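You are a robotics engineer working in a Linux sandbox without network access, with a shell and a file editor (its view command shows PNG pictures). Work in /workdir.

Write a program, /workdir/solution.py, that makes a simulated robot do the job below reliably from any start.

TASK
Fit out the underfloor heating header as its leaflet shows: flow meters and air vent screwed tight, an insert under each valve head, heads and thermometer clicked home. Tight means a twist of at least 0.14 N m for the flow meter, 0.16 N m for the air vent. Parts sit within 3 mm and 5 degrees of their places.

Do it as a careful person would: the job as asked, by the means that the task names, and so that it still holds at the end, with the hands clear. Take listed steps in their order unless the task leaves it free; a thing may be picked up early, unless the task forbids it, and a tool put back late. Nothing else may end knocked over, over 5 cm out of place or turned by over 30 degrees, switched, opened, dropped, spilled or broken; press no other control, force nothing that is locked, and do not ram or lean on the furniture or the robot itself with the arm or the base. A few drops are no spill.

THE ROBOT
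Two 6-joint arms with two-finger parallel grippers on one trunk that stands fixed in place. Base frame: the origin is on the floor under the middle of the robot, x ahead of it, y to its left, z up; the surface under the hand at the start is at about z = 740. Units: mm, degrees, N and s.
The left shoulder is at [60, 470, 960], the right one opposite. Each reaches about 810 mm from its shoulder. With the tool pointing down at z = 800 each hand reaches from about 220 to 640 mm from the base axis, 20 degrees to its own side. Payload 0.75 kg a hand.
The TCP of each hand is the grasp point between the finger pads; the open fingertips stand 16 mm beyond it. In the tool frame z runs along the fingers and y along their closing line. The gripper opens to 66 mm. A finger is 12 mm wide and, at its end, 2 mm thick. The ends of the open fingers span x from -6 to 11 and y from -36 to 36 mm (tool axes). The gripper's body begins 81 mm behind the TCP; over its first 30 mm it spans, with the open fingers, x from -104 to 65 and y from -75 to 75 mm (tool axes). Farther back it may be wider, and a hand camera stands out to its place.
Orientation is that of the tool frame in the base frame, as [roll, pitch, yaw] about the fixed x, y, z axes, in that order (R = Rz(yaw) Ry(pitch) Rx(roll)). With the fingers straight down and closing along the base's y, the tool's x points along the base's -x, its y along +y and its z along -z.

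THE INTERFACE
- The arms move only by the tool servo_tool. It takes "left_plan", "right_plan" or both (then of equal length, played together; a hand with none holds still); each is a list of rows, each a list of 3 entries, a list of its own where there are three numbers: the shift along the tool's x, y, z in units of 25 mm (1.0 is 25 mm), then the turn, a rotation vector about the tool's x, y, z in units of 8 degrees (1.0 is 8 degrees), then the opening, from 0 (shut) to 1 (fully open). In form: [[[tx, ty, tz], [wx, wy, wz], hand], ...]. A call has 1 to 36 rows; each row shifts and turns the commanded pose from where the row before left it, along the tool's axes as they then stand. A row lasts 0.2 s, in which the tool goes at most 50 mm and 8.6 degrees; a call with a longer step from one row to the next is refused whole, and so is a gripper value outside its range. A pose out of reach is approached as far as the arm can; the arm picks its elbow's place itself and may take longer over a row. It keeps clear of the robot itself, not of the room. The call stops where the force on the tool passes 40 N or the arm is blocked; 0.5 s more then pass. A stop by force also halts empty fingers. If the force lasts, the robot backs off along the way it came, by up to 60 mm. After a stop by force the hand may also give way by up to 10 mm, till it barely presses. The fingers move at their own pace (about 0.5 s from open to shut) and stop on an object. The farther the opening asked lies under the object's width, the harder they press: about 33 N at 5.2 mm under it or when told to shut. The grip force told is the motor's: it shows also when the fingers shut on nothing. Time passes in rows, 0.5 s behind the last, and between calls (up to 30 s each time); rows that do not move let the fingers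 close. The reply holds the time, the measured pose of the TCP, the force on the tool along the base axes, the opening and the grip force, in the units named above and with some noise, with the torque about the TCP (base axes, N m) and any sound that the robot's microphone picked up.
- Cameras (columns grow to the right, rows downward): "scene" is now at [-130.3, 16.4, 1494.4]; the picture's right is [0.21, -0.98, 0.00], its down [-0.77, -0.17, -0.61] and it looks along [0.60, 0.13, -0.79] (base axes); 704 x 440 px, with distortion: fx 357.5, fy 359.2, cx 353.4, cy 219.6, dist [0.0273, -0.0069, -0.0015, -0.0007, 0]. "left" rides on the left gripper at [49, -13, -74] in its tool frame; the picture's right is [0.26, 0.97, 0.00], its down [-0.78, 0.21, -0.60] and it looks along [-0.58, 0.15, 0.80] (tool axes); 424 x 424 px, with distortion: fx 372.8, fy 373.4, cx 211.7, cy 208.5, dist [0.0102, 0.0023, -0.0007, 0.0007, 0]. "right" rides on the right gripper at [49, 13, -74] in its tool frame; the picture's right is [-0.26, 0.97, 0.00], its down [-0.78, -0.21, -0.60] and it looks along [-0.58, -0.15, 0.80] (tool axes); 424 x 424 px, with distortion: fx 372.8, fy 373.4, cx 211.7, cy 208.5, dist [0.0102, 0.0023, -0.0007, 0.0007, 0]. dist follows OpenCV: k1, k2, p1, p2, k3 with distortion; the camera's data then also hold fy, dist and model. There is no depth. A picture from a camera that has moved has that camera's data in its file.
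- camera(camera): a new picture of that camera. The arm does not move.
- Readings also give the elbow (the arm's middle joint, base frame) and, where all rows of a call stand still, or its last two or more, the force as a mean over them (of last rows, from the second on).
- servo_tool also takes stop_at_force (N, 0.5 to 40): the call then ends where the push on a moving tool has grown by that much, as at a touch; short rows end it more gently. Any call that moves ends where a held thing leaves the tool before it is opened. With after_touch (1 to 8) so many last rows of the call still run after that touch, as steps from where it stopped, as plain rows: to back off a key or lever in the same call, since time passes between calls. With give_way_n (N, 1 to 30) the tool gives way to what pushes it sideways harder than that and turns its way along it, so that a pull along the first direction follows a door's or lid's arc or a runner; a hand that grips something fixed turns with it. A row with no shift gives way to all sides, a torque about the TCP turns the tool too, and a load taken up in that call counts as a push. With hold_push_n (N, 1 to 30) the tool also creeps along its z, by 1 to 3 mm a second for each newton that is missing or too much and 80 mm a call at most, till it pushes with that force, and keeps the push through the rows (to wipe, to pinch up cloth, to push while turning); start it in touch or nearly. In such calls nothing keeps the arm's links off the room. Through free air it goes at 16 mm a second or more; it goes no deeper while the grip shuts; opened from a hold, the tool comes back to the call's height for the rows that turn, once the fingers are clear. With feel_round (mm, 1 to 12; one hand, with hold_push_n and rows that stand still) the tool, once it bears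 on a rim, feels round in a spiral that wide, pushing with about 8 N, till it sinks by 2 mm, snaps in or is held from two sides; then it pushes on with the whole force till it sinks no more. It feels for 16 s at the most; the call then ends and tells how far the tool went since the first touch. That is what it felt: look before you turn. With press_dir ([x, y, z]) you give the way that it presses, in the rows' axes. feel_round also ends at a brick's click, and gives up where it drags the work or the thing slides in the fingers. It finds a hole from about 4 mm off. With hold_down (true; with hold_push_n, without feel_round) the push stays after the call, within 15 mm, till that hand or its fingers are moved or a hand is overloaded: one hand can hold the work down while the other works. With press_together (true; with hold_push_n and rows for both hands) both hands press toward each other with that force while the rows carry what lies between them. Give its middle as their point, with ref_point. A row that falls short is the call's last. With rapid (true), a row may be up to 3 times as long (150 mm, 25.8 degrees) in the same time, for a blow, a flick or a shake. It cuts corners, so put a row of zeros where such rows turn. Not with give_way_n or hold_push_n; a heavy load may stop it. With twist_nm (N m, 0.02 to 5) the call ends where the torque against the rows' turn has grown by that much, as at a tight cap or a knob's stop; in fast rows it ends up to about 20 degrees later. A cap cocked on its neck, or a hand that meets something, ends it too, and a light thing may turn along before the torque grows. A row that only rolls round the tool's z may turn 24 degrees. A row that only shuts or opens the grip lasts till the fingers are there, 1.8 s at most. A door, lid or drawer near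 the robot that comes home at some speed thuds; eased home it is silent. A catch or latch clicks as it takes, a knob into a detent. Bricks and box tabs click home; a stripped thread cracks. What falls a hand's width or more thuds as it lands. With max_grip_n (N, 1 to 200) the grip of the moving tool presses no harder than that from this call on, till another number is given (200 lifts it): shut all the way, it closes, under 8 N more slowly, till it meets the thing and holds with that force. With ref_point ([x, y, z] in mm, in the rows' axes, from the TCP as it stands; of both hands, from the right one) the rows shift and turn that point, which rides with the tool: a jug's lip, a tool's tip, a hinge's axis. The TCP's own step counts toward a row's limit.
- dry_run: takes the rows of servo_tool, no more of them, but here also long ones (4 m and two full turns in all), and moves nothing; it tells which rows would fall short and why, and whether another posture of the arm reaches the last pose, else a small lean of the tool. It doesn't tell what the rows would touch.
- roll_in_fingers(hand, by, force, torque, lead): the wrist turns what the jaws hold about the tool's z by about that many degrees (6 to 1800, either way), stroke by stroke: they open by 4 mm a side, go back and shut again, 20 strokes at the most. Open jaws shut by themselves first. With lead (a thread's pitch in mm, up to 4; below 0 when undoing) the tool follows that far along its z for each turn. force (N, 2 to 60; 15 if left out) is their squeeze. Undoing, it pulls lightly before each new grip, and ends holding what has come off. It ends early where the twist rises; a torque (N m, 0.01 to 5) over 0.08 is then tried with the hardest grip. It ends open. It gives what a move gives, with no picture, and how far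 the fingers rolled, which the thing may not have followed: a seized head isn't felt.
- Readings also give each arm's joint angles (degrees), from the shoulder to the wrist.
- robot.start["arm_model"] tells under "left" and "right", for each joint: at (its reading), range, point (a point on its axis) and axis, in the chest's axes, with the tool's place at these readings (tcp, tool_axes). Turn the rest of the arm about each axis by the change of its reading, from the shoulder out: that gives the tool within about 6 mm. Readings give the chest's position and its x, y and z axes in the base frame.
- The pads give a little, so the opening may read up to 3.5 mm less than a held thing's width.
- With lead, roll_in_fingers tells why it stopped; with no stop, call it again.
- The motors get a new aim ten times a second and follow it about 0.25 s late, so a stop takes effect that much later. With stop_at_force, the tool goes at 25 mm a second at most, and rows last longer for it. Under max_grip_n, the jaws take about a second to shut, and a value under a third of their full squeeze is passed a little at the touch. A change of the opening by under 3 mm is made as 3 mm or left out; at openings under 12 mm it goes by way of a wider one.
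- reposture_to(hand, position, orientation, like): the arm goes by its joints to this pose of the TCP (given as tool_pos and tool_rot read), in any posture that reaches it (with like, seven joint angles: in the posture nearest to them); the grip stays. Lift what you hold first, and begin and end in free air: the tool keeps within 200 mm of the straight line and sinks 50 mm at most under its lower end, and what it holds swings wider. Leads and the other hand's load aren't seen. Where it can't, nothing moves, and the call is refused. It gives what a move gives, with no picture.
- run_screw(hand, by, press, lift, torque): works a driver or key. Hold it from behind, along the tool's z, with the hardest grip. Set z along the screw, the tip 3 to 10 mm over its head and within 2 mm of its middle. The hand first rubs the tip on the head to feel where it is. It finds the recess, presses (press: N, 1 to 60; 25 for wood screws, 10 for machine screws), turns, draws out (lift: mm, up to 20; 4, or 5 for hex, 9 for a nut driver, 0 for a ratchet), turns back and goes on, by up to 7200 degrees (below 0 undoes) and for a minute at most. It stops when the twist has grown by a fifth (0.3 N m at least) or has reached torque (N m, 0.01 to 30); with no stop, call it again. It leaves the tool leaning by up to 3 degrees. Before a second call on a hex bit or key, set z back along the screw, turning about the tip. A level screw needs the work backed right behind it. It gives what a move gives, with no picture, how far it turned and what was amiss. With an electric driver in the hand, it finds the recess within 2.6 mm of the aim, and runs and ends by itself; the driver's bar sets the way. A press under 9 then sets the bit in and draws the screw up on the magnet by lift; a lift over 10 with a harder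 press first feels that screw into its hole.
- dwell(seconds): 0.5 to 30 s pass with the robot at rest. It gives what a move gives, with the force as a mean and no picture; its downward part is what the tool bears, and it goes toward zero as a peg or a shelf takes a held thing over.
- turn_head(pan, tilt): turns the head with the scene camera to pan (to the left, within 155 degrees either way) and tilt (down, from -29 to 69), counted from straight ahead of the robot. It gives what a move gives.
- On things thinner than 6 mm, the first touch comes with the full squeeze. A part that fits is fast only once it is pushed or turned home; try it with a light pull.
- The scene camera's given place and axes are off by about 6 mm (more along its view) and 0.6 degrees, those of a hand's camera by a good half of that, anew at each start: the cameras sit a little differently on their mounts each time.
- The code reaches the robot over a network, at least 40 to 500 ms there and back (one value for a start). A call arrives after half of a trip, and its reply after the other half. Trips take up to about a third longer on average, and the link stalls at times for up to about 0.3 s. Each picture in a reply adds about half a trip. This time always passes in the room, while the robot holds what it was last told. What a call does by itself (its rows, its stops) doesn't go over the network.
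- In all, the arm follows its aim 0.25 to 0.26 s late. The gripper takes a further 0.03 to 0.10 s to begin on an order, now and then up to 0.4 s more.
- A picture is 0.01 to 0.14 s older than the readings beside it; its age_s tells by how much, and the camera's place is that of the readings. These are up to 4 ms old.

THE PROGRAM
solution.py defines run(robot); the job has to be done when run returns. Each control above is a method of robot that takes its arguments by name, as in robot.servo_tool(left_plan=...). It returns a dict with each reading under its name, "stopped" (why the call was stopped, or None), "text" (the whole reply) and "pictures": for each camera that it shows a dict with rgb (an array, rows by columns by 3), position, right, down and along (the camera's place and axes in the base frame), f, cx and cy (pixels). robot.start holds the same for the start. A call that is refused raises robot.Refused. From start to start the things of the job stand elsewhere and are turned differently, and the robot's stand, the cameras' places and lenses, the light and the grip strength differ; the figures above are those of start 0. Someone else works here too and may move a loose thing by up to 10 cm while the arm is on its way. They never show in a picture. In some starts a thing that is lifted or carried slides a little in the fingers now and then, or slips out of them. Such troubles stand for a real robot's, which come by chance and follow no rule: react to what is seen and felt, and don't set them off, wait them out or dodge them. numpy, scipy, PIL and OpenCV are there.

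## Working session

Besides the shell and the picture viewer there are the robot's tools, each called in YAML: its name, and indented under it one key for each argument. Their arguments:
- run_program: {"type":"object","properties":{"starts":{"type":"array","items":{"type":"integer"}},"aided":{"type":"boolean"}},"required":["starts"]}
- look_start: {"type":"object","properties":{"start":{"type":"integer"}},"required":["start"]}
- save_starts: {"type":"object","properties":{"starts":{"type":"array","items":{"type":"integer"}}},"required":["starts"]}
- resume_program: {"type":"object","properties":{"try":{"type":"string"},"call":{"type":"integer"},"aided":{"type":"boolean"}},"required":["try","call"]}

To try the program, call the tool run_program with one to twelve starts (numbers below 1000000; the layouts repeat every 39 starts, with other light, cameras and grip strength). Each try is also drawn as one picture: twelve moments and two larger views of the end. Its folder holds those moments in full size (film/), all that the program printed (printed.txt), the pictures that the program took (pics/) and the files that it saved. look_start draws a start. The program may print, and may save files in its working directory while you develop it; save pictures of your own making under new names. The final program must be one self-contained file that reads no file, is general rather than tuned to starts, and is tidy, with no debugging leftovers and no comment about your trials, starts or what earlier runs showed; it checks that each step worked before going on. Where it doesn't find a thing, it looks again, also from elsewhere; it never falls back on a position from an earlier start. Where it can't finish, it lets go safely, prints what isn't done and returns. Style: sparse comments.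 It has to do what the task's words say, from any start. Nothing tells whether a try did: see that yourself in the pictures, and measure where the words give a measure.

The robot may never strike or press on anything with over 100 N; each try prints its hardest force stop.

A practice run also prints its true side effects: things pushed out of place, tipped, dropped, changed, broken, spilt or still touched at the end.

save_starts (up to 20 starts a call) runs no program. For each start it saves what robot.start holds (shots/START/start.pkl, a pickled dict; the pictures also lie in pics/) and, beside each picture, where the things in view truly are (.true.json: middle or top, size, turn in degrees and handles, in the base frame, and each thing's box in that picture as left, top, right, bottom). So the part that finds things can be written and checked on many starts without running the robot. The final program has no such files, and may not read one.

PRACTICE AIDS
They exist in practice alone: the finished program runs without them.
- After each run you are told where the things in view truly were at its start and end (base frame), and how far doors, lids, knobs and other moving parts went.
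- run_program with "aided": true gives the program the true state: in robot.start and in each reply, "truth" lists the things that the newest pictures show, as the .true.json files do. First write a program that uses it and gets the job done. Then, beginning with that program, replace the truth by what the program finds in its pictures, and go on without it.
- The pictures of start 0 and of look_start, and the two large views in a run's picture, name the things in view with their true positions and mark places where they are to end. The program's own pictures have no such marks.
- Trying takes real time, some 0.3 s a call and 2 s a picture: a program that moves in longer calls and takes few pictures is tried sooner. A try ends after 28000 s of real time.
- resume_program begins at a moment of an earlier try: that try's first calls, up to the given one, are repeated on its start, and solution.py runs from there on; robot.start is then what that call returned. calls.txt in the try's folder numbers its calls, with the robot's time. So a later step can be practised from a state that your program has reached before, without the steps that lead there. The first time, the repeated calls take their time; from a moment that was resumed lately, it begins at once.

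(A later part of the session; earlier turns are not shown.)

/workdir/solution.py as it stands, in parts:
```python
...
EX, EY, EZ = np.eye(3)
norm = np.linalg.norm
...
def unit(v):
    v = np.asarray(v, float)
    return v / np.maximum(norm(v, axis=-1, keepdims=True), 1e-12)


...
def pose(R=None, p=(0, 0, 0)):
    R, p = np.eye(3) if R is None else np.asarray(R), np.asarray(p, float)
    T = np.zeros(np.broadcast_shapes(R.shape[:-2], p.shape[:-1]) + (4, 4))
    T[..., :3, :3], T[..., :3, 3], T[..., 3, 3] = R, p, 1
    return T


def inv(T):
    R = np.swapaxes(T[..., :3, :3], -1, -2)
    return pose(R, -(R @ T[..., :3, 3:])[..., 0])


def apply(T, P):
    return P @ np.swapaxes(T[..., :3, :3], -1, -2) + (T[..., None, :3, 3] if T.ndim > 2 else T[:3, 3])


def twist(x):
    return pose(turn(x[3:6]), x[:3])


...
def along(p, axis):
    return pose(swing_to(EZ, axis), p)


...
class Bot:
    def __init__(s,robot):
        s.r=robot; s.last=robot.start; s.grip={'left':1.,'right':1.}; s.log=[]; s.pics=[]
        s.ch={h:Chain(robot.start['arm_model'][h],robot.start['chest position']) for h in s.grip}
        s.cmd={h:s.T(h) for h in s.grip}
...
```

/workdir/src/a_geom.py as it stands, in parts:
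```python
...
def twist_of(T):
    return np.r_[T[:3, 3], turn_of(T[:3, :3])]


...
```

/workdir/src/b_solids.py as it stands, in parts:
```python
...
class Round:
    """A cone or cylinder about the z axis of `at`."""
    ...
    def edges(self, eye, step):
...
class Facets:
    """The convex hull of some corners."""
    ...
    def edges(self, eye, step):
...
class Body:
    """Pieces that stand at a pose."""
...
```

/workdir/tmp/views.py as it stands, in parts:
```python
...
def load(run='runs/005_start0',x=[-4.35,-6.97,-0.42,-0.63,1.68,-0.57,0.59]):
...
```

View /workdir/tmp/a.png

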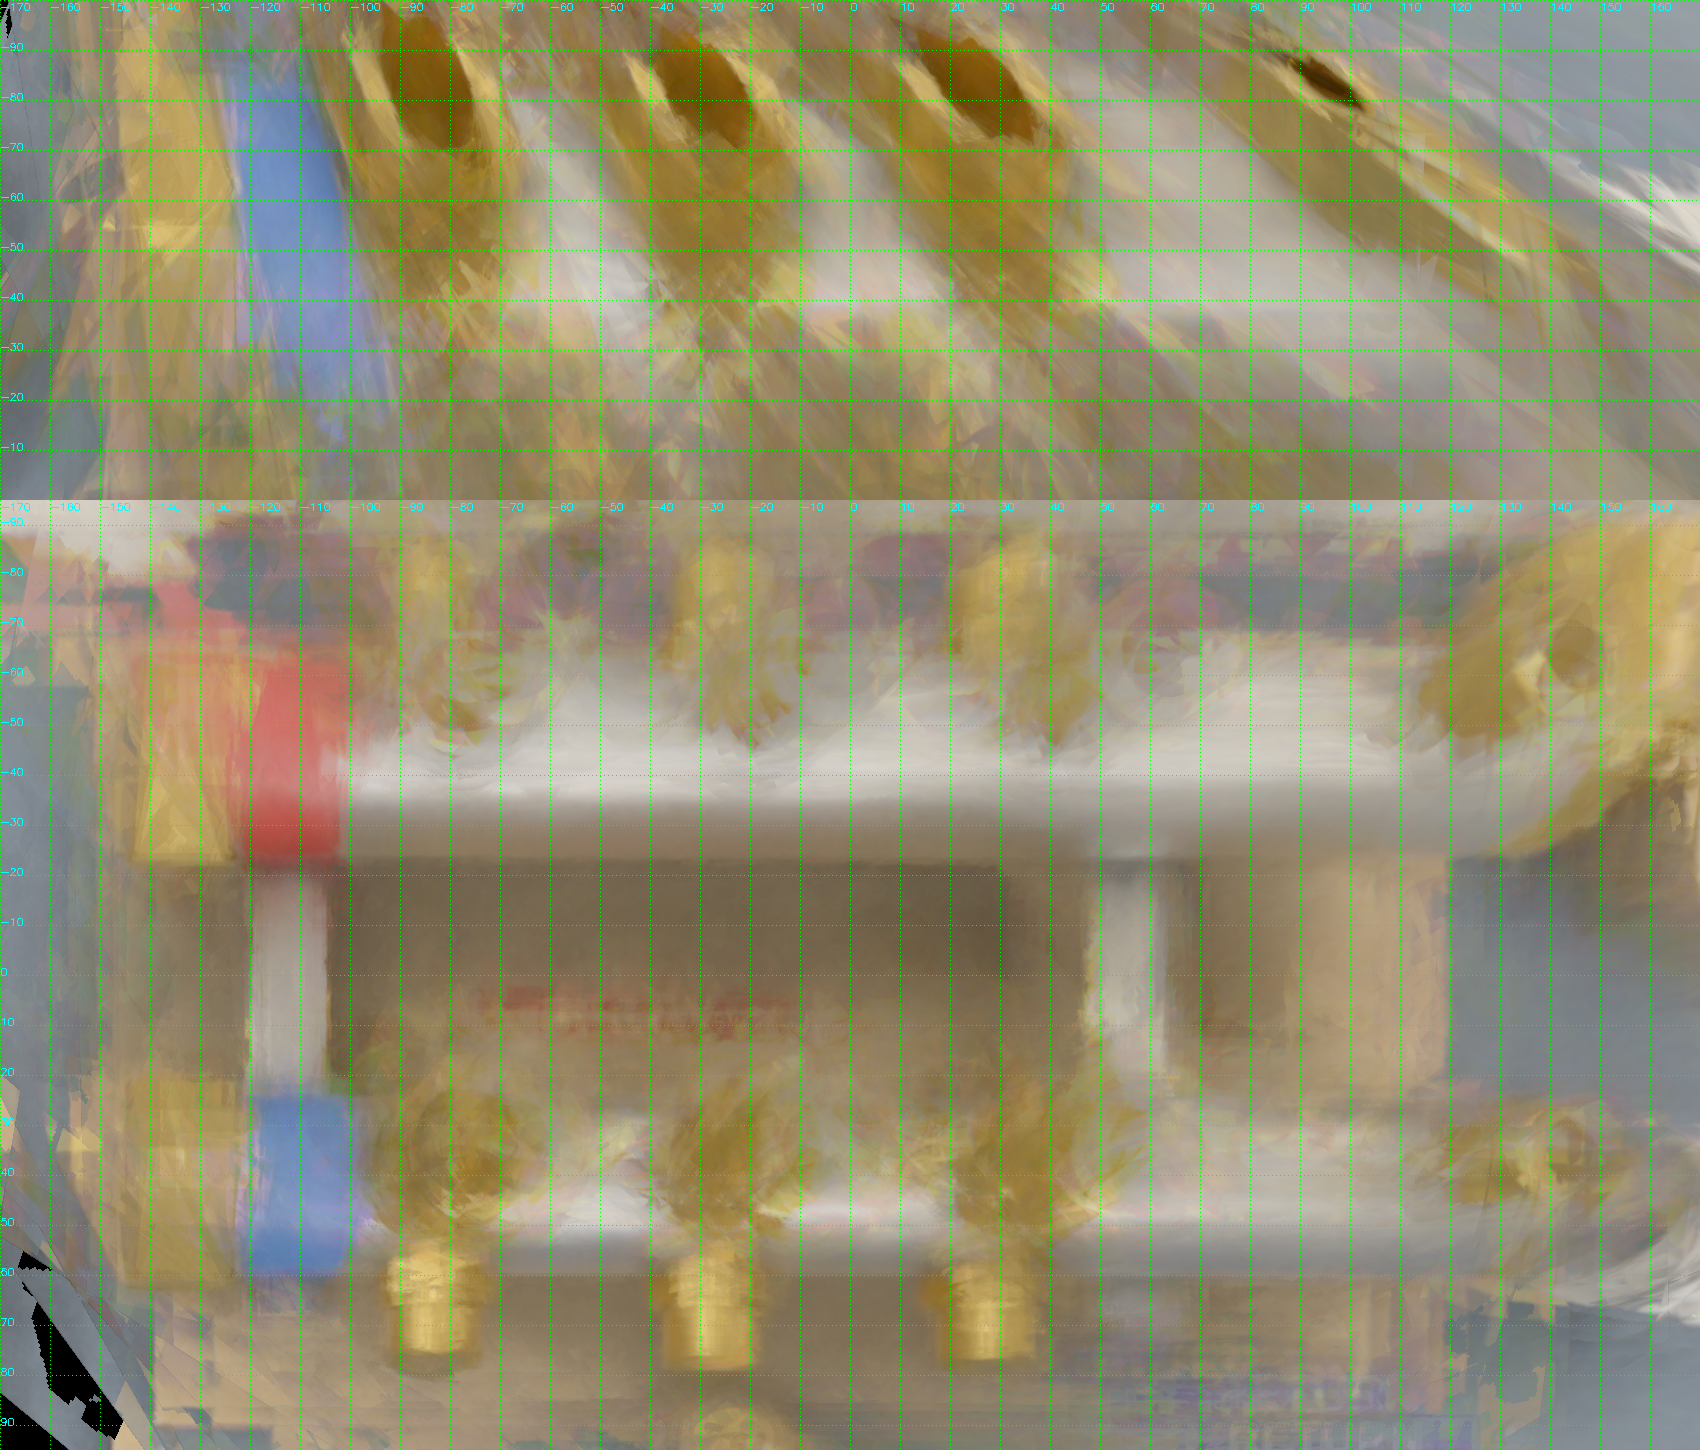

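```bash
cd /workdir && cat > src/d_sight.py <<'EOF'
# ---------------------------------------------------------------- pictures

# material: typical colour, spread of its brightness, spread of its hue
LOOKS = {
    TABLE: ((72, 88, 106), 0.25, 0.04), BRASS: ((150, 112, 40), 0.45, 0.10), BORE: ((80, 48, 10), 0.45, 0.15),
    STEEL: ((150, 145, 138), 0.45, 0.06), RED: ((165, 45, 42), 0.30, 0.12), BLUE: ((48, 80, 145), 0.30, 0.10),
    WOOD: ((140, 108, 72), 0.35, 0.05), WHITE: ((185, 183, 178), 0.20, 0.03), GREY: ((90, 92, 94), 0.25, 0.04),
    BLACK: ((30, 30, 31), 0.40, 0.06), GLASS: ((135, 140, 143), 0.25, 0.06), PAPER: ((170, 163, 152), 0.30, 0.08),
    HAND: ((30, 28, 26), 0.45, 0.06), OTHER: ((100, 100, 100), 0.60, 0.30),
}
COLOUR, SHADE, TINT = (np.array([LOOKS[m][k] for m in sorted(LOOKS)], float) for k in range(3))


def contrasts():
    """For each two materials, the mix of R, G and B that tells them apart best."""
    spread = (SHADE ** 2)[:, None, None] * COLOUR[:, :, None] * COLOUR[:, None]
    spread += ((TINT * norm(COLOUR, axis=1)) ** 2)[:, None, None] * np.eye(3)
    return unit(np.linalg.solve(spread[:, None] + spread[None], (COLOUR[None] - COLOUR[:, None])[..., None])[..., 0])


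CONTRAST = contrasts()


def camera_pose(picture):
    axes = np.array([picture["right"], picture["down"], picture["along"]]).T
    return pose(Rotation.from_matrix(axes).as_matrix(), picture["position"])


class View:
    """A picture with the camera's pose and what hides parts of it."""

    def __init__(self, picture, T, cover=()):
        self.T, self.cover = T, list(cover)
        self.f, self.c = np.array([picture["f"], picture["fy"]]), np.array([picture["cx"], picture["cy"]])
        self.dist = picture["dist"]
        self.rgb = cv2.GaussianBlur(picture["rgb"].astype(np.float32), (0, 0), 0.6)
        self.size = np.array(self.rgb.shape[1::-1])

    @property
    def eye(self):
        return self.T[:3, 3]

    def bend(self, n):
        k1, k2, p1, p2, _ = self.dist
        x, y = n[..., 0], n[..., 1]
        r = np.minimum(x * x + y * y, 2.0)
        s = 1 + k1 * r + k2 * r * r
        return np.stack([x * s + 2 * p1 * x * y + p2 * (r + 2 * x * x), y * s + p1 * (r + 2 * y * y) + 2 * p2 * x * y], -1)

    def pixels(self, X):
        return self.bend(X[..., :2] / np.maximum(X[..., 2:], 1.0)) * self.f + self.c

    def project(self, P):
        return self.pixels((P - self.eye) @ self.T[:3, :3])

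    def rays(self, uv):
        n = goal = (uv - self.c) / self.f
        for _ in range(3):
            n = n + goal - self.bend(n)
        return unit(np.concatenate([n, np.ones(n.shape[:-1] + (1,))], -1)) @ self.T[:3, :3].T

    def inside(self, uv, rim=0):
        return np.all((uv >= rim) & (uv <= self.size - 1 - rim), -1)

    def cast(self, bodies, uv):
        return cast(list(bodies) + self.cover, self.eye, self.rays(uv))


def sample(image, uv):
    flat = uv.reshape(-1, 2).astype(np.float32)
    grid = np.resize(flat, (len(flat) // 1024 + 1, 1024, 2))
    out = cv2.remap(image, grid, None, cv2.INTER_LINEAR, borderMode=cv2.BORDER_REPLICATE)
    return out.reshape((-1,) + image.shape[2:])[:len(flat)].reshape(uv.shape[:-1] + image.shape[2:])


class Outline:
    """Points on the edges of a body that a view should show."""

    def __init__(self, view, body, others=(), spacing=4.0):
        eye = apply(inv(body.T), view.eye)
        parts = [p.edges(eye, spacing * max(norm(eye - p.middle), 40) / view.f[0]) for p in body.pieces]
        P, D = (np.vstack(x) for x in zip(*parts))
        W = apply(body.T, P)
        uv = view.project(W)
        i = np.flatnonzero(view.inside(uv, 4))
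        bodies = [body, *others]
        i = i[cast(bodies + view.cover, view.eye, unit(W[i] - view.eye))[0] > norm(W[i] - view.eye, axis=1) - 0.4]
        n = unit(view.project(W[i] + 0.1 * D[i] @ body.T[:3, :3].T) - uv[i])[:, ::-1] * [1, -1]
        _, stuff, face, owner = (x.reshape(2, -1) for x in view.cast(bodies, np.vstack([uv[i] - n, uv[i] + n])))
        keep = (face[0] != face[1]) & (owner == 0).any(0) & (owner < len(bodies)).all(0)
        self.index = i[keep]
        self.view, self.P, self.uv, self.n, self.stuff = view, P[self.index], uv[self.index], n[keep], stuff[:, keep]
        self.plain = (self.stuff[0] == self.stuff[1]) | (self.stuff == OTHER).any(0)
        self.mix = np.where(self.plain[:, None], unit(np.ones(3)), CONTRAST[self.stuff[0], self.stuff[1]])

    def search(self, reach):
        """Keeps the strongest steps in colour across each point."""
        s = np.arange(-reach - 1.5, reach + 1.6, 0.5)
        line = self.uv[:, None] + s[:, None] * self.n[:, None]
        side = 1.3 * (self.n[:, ::-1] * [1, -1])[:, None]
        rgb = sum(sample(self.view.rgb, line + k * side) for k in (-1, 0, 1)) / 3
        value = np.einsum("nsc,nc->ns", rgb, self.mix)
        step = (value[:, 4:] - value[:, :-4] + value[:, 3:-1] - value[:, 1:-3]) / 3
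        step = np.where(self.plain[:, None], np.abs(step), step)
        a, b, c = step[:, :-2], step[:, 1:-1], step[:, 2:]
        strength = np.where((b > a) & (b >= c), b / (rgb[:, 3:-3].mean(-1) + 25), 0)
        place = s[3:-3] + 0.25 * (a - c) / np.minimum(a + c - 2 * b, -1e-6) * (strength > 0)
        best = np.argsort(-strength, 1)[:, :5]
        self.place = np.take_along_axis(place, best, 1)
        strength = np.maximum(np.take_along_axis(strength, best, 1), 0)
        self.strength = strength ** 2 / (strength ** 2 + 0.045 ** 2) * np.where(self.plain, 0.4, 1.0)[:, None]
        self.strength *= np.sqrt(strength / np.maximum(strength[:, :1], 1e-6))
        return self

    def offsets(self, X):
        """How far the points lie along their normals, given in the camera's frame."""
        return np.sum((self.view.pixels(X) - self.uv) * self.n, -1)

    def pull(self, at, width):
        """For points at these offsets: the way to the likeliest edge, and its weight."""
        gap = self.place - at[:, None]
        weight = self.strength / (1 + (gap / width) ** 2) ** 2
        k = weight.argmax(1)[:, None]
        return np.take_along_axis(gap, k, 1)[:, 0], np.take_along_axis(weight, k, 1)[:, 0]
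EOF
cat > build.py <<'EOF'
import glob,sys
def source(extra=()):
    return '\n\n'.join(open(f).read() for f in sorted(glob.glob('/workdir/src/*.py'))+list(extra))
if __name__=='__main__':
    open('/workdir/solution.py','w').write(source(sys.argv[1:]))
EOF
cat > tmp/lib.py <<'EOF'
import glob,pickle,sys,time,json,os,warnings
for _f in sorted(glob.glob('/workdir/src/*.py')): exec(compile(open(_f).read(),_f,'exec'))
np.set_printoptions(suppress=True,linewidth=220,precision=2)
def canvas(view,s=2,gamma=.75):
    return cv2.resize((255*np.clip(view.rgb/255,0,1)**gamma).astype(np.uint8),None,fx=s,fy=s,interpolation=cv2.INTER_CUBIC)
def dots(im,uv,s,col=(0,255,0)):
    col=np.broadcast_to(col,(len(uv),3))
    for p,c in zip(uv,col):
        x,y=((p+.5)*s-.5).round().astype(int)
        if 0<=x<im.shape[1]-1 and 0<=y<im.shape[0]-1: im[y:y+1+(s>2.5),x:x+1+(s>2.5)]=c
    return im
def sheet(ims,cols,f='/workdir/tmp/a.png'):
    H=max(i.shape[0] for i in ims);W=max(i.shape[1] for i in ims)
    ims=[cv2.copyMakeBorder(np.ascontiguousarray(i),0,H-i.shape[0],0,W-i.shape[1],0) for i in ims]
    while len(ims)%cols: ims.append(np.zeros((H,W,3),np.uint8))
    cv2.imwrite(f,np.vstack([np.hstack(ims[i:i+cols]) for i in range(0,len(ims),cols)])[...,::-1])
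def overlay(view,bodies,others=(),s=2,rot=True,text=''):
    im=canvas(view,s)
    for b in bodies:
        o=Outline(view,b,[x for x in list(bodies)+list(others) if x is not b],2.0); dots(im,o.uv,s,np.where(o.plain[:,None],(255,0,255),(0,255,0)))
    if rot and im.shape[0]==im.shape[1]: im=im[::-1,::-1].copy()
    cv2.putText(im,text,(3,16),0,.55,(255,255,0),1)
    return im
EOF
cat > tmp/hdr.py <<'EOF'
exec(open('/workdir/tmp/lib.py').read())
D0=dict(bx0=-85,bx1=85,by0=-150,by1=150,bz=14,fx=41,rx=-45,barz=43,bard=34,y0=-122,y1=125,band0=103,band1=123,bandd=35,nut1=145,nutd=42,cap0=-130,capd=40,
 p0=85,p1=30,p2=-25,p3=-95,ftop=83,fd=24,fh=13.5,vtop=83,vd=22,vh=9.5,stop=83,sd=28,sh=17.5,fl0=65,fl1=74,fld=38,ttop=83,td=18,th=8,
 br0=107,br1=122,br2=-63,br3=-47,brx0=-67,brx1=63,brz=30,on0=17,on1=25,ond=23,o1=38,od=16,oz=43,
 lf0=-3,lf1=10,lf2=-7,lf3=63,lr0=-81,lr1=-70,lr2=-131,lr3=-61,ch=1.,sch=1.,och=.7)
def header(d):
    g=type('G',(),d); P=[box(WOOD,(g.bx0,g.bx1),(g.by0,g.by1),(0,g.bz)),box(RED,(g.lf0,g.lf1),(g.lf2,g.lf3),(g.bz,g.bz+.3)),box(BLUE,(g.lr0,g.lr1),(g.lr2,g.lr3),(g.bz,g.bz+.3))]
    P+=[box(STEEL,(g.brx0,g.brx1),ys,(g.bz,g.brz)) for ys in((g.br0,g.br1),(g.br2,g.br3))]
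    for x,col,s in((g.fx,RED,1),(g.rx,BLUE,-1)):
        at=along([x,0,g.barz],EY)
        P+=[Round(STEEL,g.y0,g.y1,g.bard,at=at),Round(col,g.band0,g.band1,g.bandd,at=at),nut(BRASS,g.y1,g.nut1,g.nutd,at@twist([0,0,0,0,0,NUT])),nut(BRASS,g.cap0,g.y0,g.capd,at@twist([0,0,0,0,0,NUT]))]
        for y in(g.p0,g.p1,g.p2):
            at=along([x,y,g.oz],s*EX); P+=[nut(BRASS,g.on0,g.on1,g.ond,at),Round(BRASS,g.on1,g.o1,g.od,at=at)]
    def port(x,y,z0,top,d,h,c):
        at=pose(None,[x,y,0]); return [Round(BRASS,z0,top-g.och,d,at=at),Round(BRASS,top-g.och,top,d,d-2*g.och,at=at),Round(BORE,top,top+.02,h,at=at)]
    for y in(g.p0,g.p1,g.p2):
        P+=port(g.fx,y,g.barz,g.ftop,g.fd,g.fh,g.ch)+port(g.rx,y,g.barz,g.stop,g.sd,g.sh,g.sch)+[Round(BRASS,g.fl0,g.fl1,g.fld,at=pose(None,[g.rx,y,0]))]
    P+=port(g.fx,g.p3,g.barz,g.vtop,g.vd,g.vh,g.ch)+port(g.rx,g.p3,g.barz,g.ttop,g.td,g.th,g.ch)
    return P
NUT=0
def fingers(w):
    P=[]
    for s in(1,-1):
        P.append(Facets(HAND,[(x,s*(w/2+y),z) for z,xs,ys in((17,(-2,11),(-1,3)),(-60,(-33,37),(-1,25))) for x in xs for y in ys]))
    return P
def views005():
    import views
    V,_=views.load(); st,log=pickle.load(open('runs/005_start0/log.pkl','rb')); L=[l for l in log if l[0]!='scene']; out=[]
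    for v in V:
        h,p,rd=L[v['i']][:3]; Tt=pose(Rotation.from_euler('xyz',rd[h+'_tool_rot'],degrees=True).as_matrix(),rd[h+'_tool_pos'])
        M=inv(Tt)@camera_pose(p); M[:3,3]+={'left':[0.78,-2.72,2.88],'right':[2.89,3.29,-5.17]}[h]
        T=pose(v['R'],v['C']); w=View(p,T,[Body(fingers(66),T@inv(M))]); w.h=h; w.read=Tt; w.p=p; out.append(w)
    return st,out
H0=pose(None,[512,70,740])
ROOM=[Body([box(TABLE,(-250,400),(-700,430),(-30,0)),Facets(PAPER,[(x,y,z) for x,z in((112,0),(265,265),(300,0)) for y in(-210,210)])],H0)]
if __name__=='__main__':
    sys.path.insert(0,'tmp'); st,V=views005()
    t=time.time(); B=Body(header(D0),H0); print(time.time()-t); o=Outline(V[2],B,ROOM).search(6); print(time.time()-t,len(o.P))
    sheet([overlay(V[i],[B],ROOM) for i in(2,7,13,30)],2)
EOF
python3 tmp/hdr.py
```

```text
0.0055959224700927734
0.03447914123535156 1702
```

View /workdir/tmp/a.png

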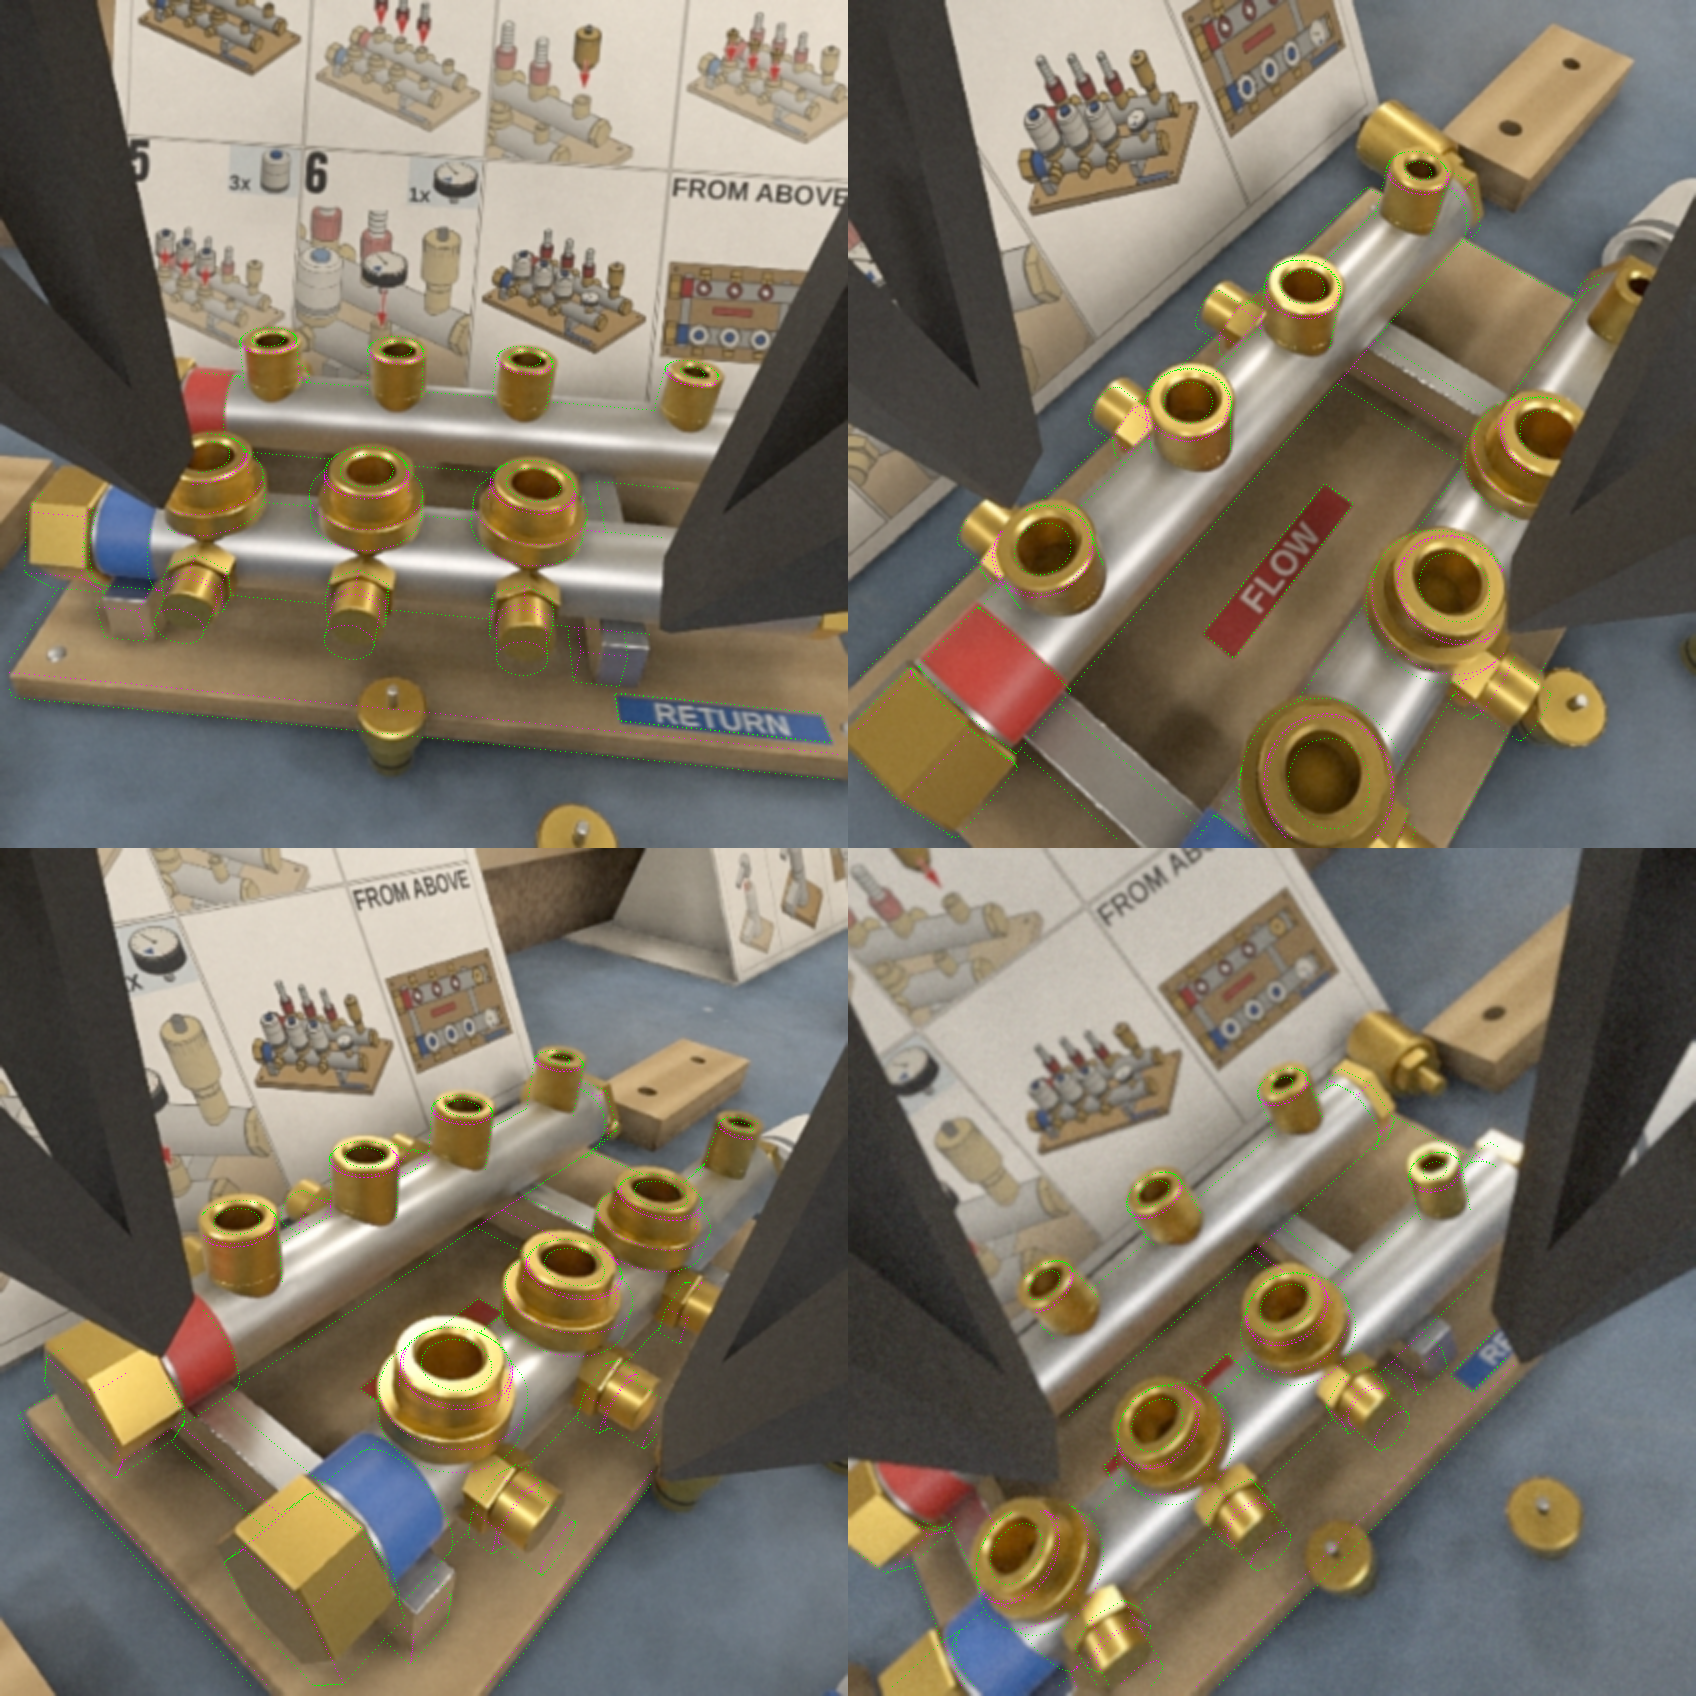

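```bash
cd /workdir && cat > tmp/ba.py <<'EOF'
def allP(pieces,eye,steps): return np.vstack([p.edges(eye,s)[0] for p,s in zip(pieces,steps)])
def bundle(make,d,items,free,sched,prior=.02,free_cam=None):
    """items: list of (view, body pose index, others); poses list shared. returns d"""
    views,poses=items
    d=dict(d); keys=[k for k in d if k in free]; d0=dict(d)
    for reach,width,cam in sched:
        base=make(d); alt=[make({**d,k:d[k]+1e-3}) for k in keys]
        same=[[type(a)==type(b) and (np.array_equal(a.corners,b.corners) if isinstance(a,Facets) else (np.array_equal(a.z,b.z) and np.array_equal(a.r,b.r) and np.array_equal(a.at,b.at))) for a,b in zip(base,A)] for A in alt]
        rec=[]
        for vi,(v,pi,others) in enumerate(views):
            B=Body(base,poses[pi]); o=Outline(v,B,others).search(reach); eye=apply(inv(B.T),v.eye); M=inv(v.T)@B.T
            steps=[4.0*max(norm(eye-p.middle),40)/v.f[0] for p in base]; Pb=[p.edges(eye,s)[0] for p,s in zip(base,steps)]
            J=[]
            for A,sm in zip(alt,same):
                Q=[]
                for p,s,b,e in zip(A,steps,Pb,sm):
                    q=b if e else p.edges(eye,s)[0]; Q.append(q if q.shape==b.shape and (not len(q) or np.abs(q-b).max()<.01) else b)
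                J.append(o.offsets(apply(M,np.vstack(Q)[o.index]))/1e-3)
            Jp=[o.offsets(apply(M@twist(e*1e-3),o.P))/1e-3 for e in np.eye(6)]
            rec.append((o,np.array(J).T.reshape(len(o.P),-1),np.array(Jp).T,pi))
        nk=len(keys); n=nk+6*len(poses)+6*len(views); x=np.zeros(n)
        for it in range(12):
            w_=width*(1-it/16); H=np.zeros((n,n)); g=np.zeros(n); tot=0;cnt=0
            for vi,(o,J,Jp,pi) in enumerate(rec):
                ix=np.r_[:nk,nk+6*pi:nk+6*pi+6,nk+6*len(poses)+6*vi:nk+6*len(poses)+6*vi+6]; A=np.hstack([J,Jp,Jp])
                gap,w=o.pull(A@x[ix],w_); H[np.ix_(ix,ix)]+=A.T@(A*w[:,None]); g[ix]+=A.T@(w*gap); tot+=w.sum();cnt+=len(w)
            pr=np.r_[[prior]*nk,[1e-2]*6*len(poses),[cam]*6*len(views)]
            x+=np.linalg.solve(H+np.diag(pr),g-pr*x)
        for k,e in zip(keys,x): d[k]+=e
        for i in range(len(poses)): poses[i]=poses[i]@twist(x[nk+6*i:nk+6*i+6])
        for vi,(v,pi,_) in enumerate(views):
            D=poses[pi]@twist(x[nk+6*len(poses)+6*vi:][:6])@inv(poses[pi]); v.T=inv(D)@v.T
            for c in v.cover: c.T=inv(D)@c.T
        print('score',round(tot/cnt,3),flush=True)
    sd=np.sqrt(np.diag(np.linalg.inv(H+np.diag(pr))))[:nk]
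    print(', '.join(f'{k}={d[k]:.2f}'+(f'(?{s:.1f})' if s>.3 else '') for k,s in zip(keys,sd)))
    return d
EOF
cat > tmp/hdr2.py <<'EOF'
__name__='x'
exec(open('tmp/hdr.py').read()); exec(open('tmp/ba.py').read())
sys.path.insert(0,'tmp'); st,V=views005()
d=dict(D0,barz=49,oz=49,fl0=62,fl1=71,br2=-68,br3=-52,brz=33,y0=-126,cap0=-134,fld=36,by1=149,by0=-149,bz=13)
poses=[H0]
d=bundle(header,d,([(v,0,ROOM) for v in V],poses),set(d)-{'ch','sch','p1','rx','ftop'},[(10,6,1e4),(8,4,1e4),(6,3,1e3),(4,2,100),(3,1.5,100)],prior=2)
print(twist_of(poses[0]))
pickle.dump((d,poses,[v.T for v in V]),open('tmp/hdr.pkl','wb'))
B=Body(header(d),poses[0]); sheet([overlay(V[i],[B],ROOM) for i in(2,7,13,30)],2)
EOF
time python3 tmp/hdr2.py
```

```text
score 0.443
score 0.369
score 0.33
score 0.294
score 0.255
bx0=-88.52, bx1=81.36, by0=-150.01, by1=149.90, bz=13.85, fx=38.85, barz=46.86, bard=33.96, y0=-121.87, y1=124.79, band0=103.98, band1=122.98, bandd=33.99, nut1=145.94, nutd=40.80, cap0=-131.80, capd=35.64, p0=85.00, p2=-25.02, p3=-95.12, fd=23.71, fh=14.12(?0.7), vtop=83.11, vd=21.61, vh=10.21(?0.7), stop=83.32, sd=28.27, sh=16.53(?0.7), fl0=62.44, fl1=71.03, fld=35.95, ttop=83.14, td=17.87, th=8.65(?0.7), br0=105.12, br1=120.94, br2=-67.97, br3=-52.01, brx0=-69.00, brx1=62.46, brz=35.35, on0=14.57, on1=23.89, ond=23.57, o1=35.96, od=16.90, oz=46.70, lf0=-5.50, lf1=7.43, lf2=-5.05, lf3=64.80, lr0=-83.55, lr1=-72.40, lr2=-130.00, lr3=-60.05, och=-0.04
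[514.47  68.43 739.83  -0.23  -0.48  -0.27]
real	0m26.212s
user	0m27.837s
sys	0m0.257s
```

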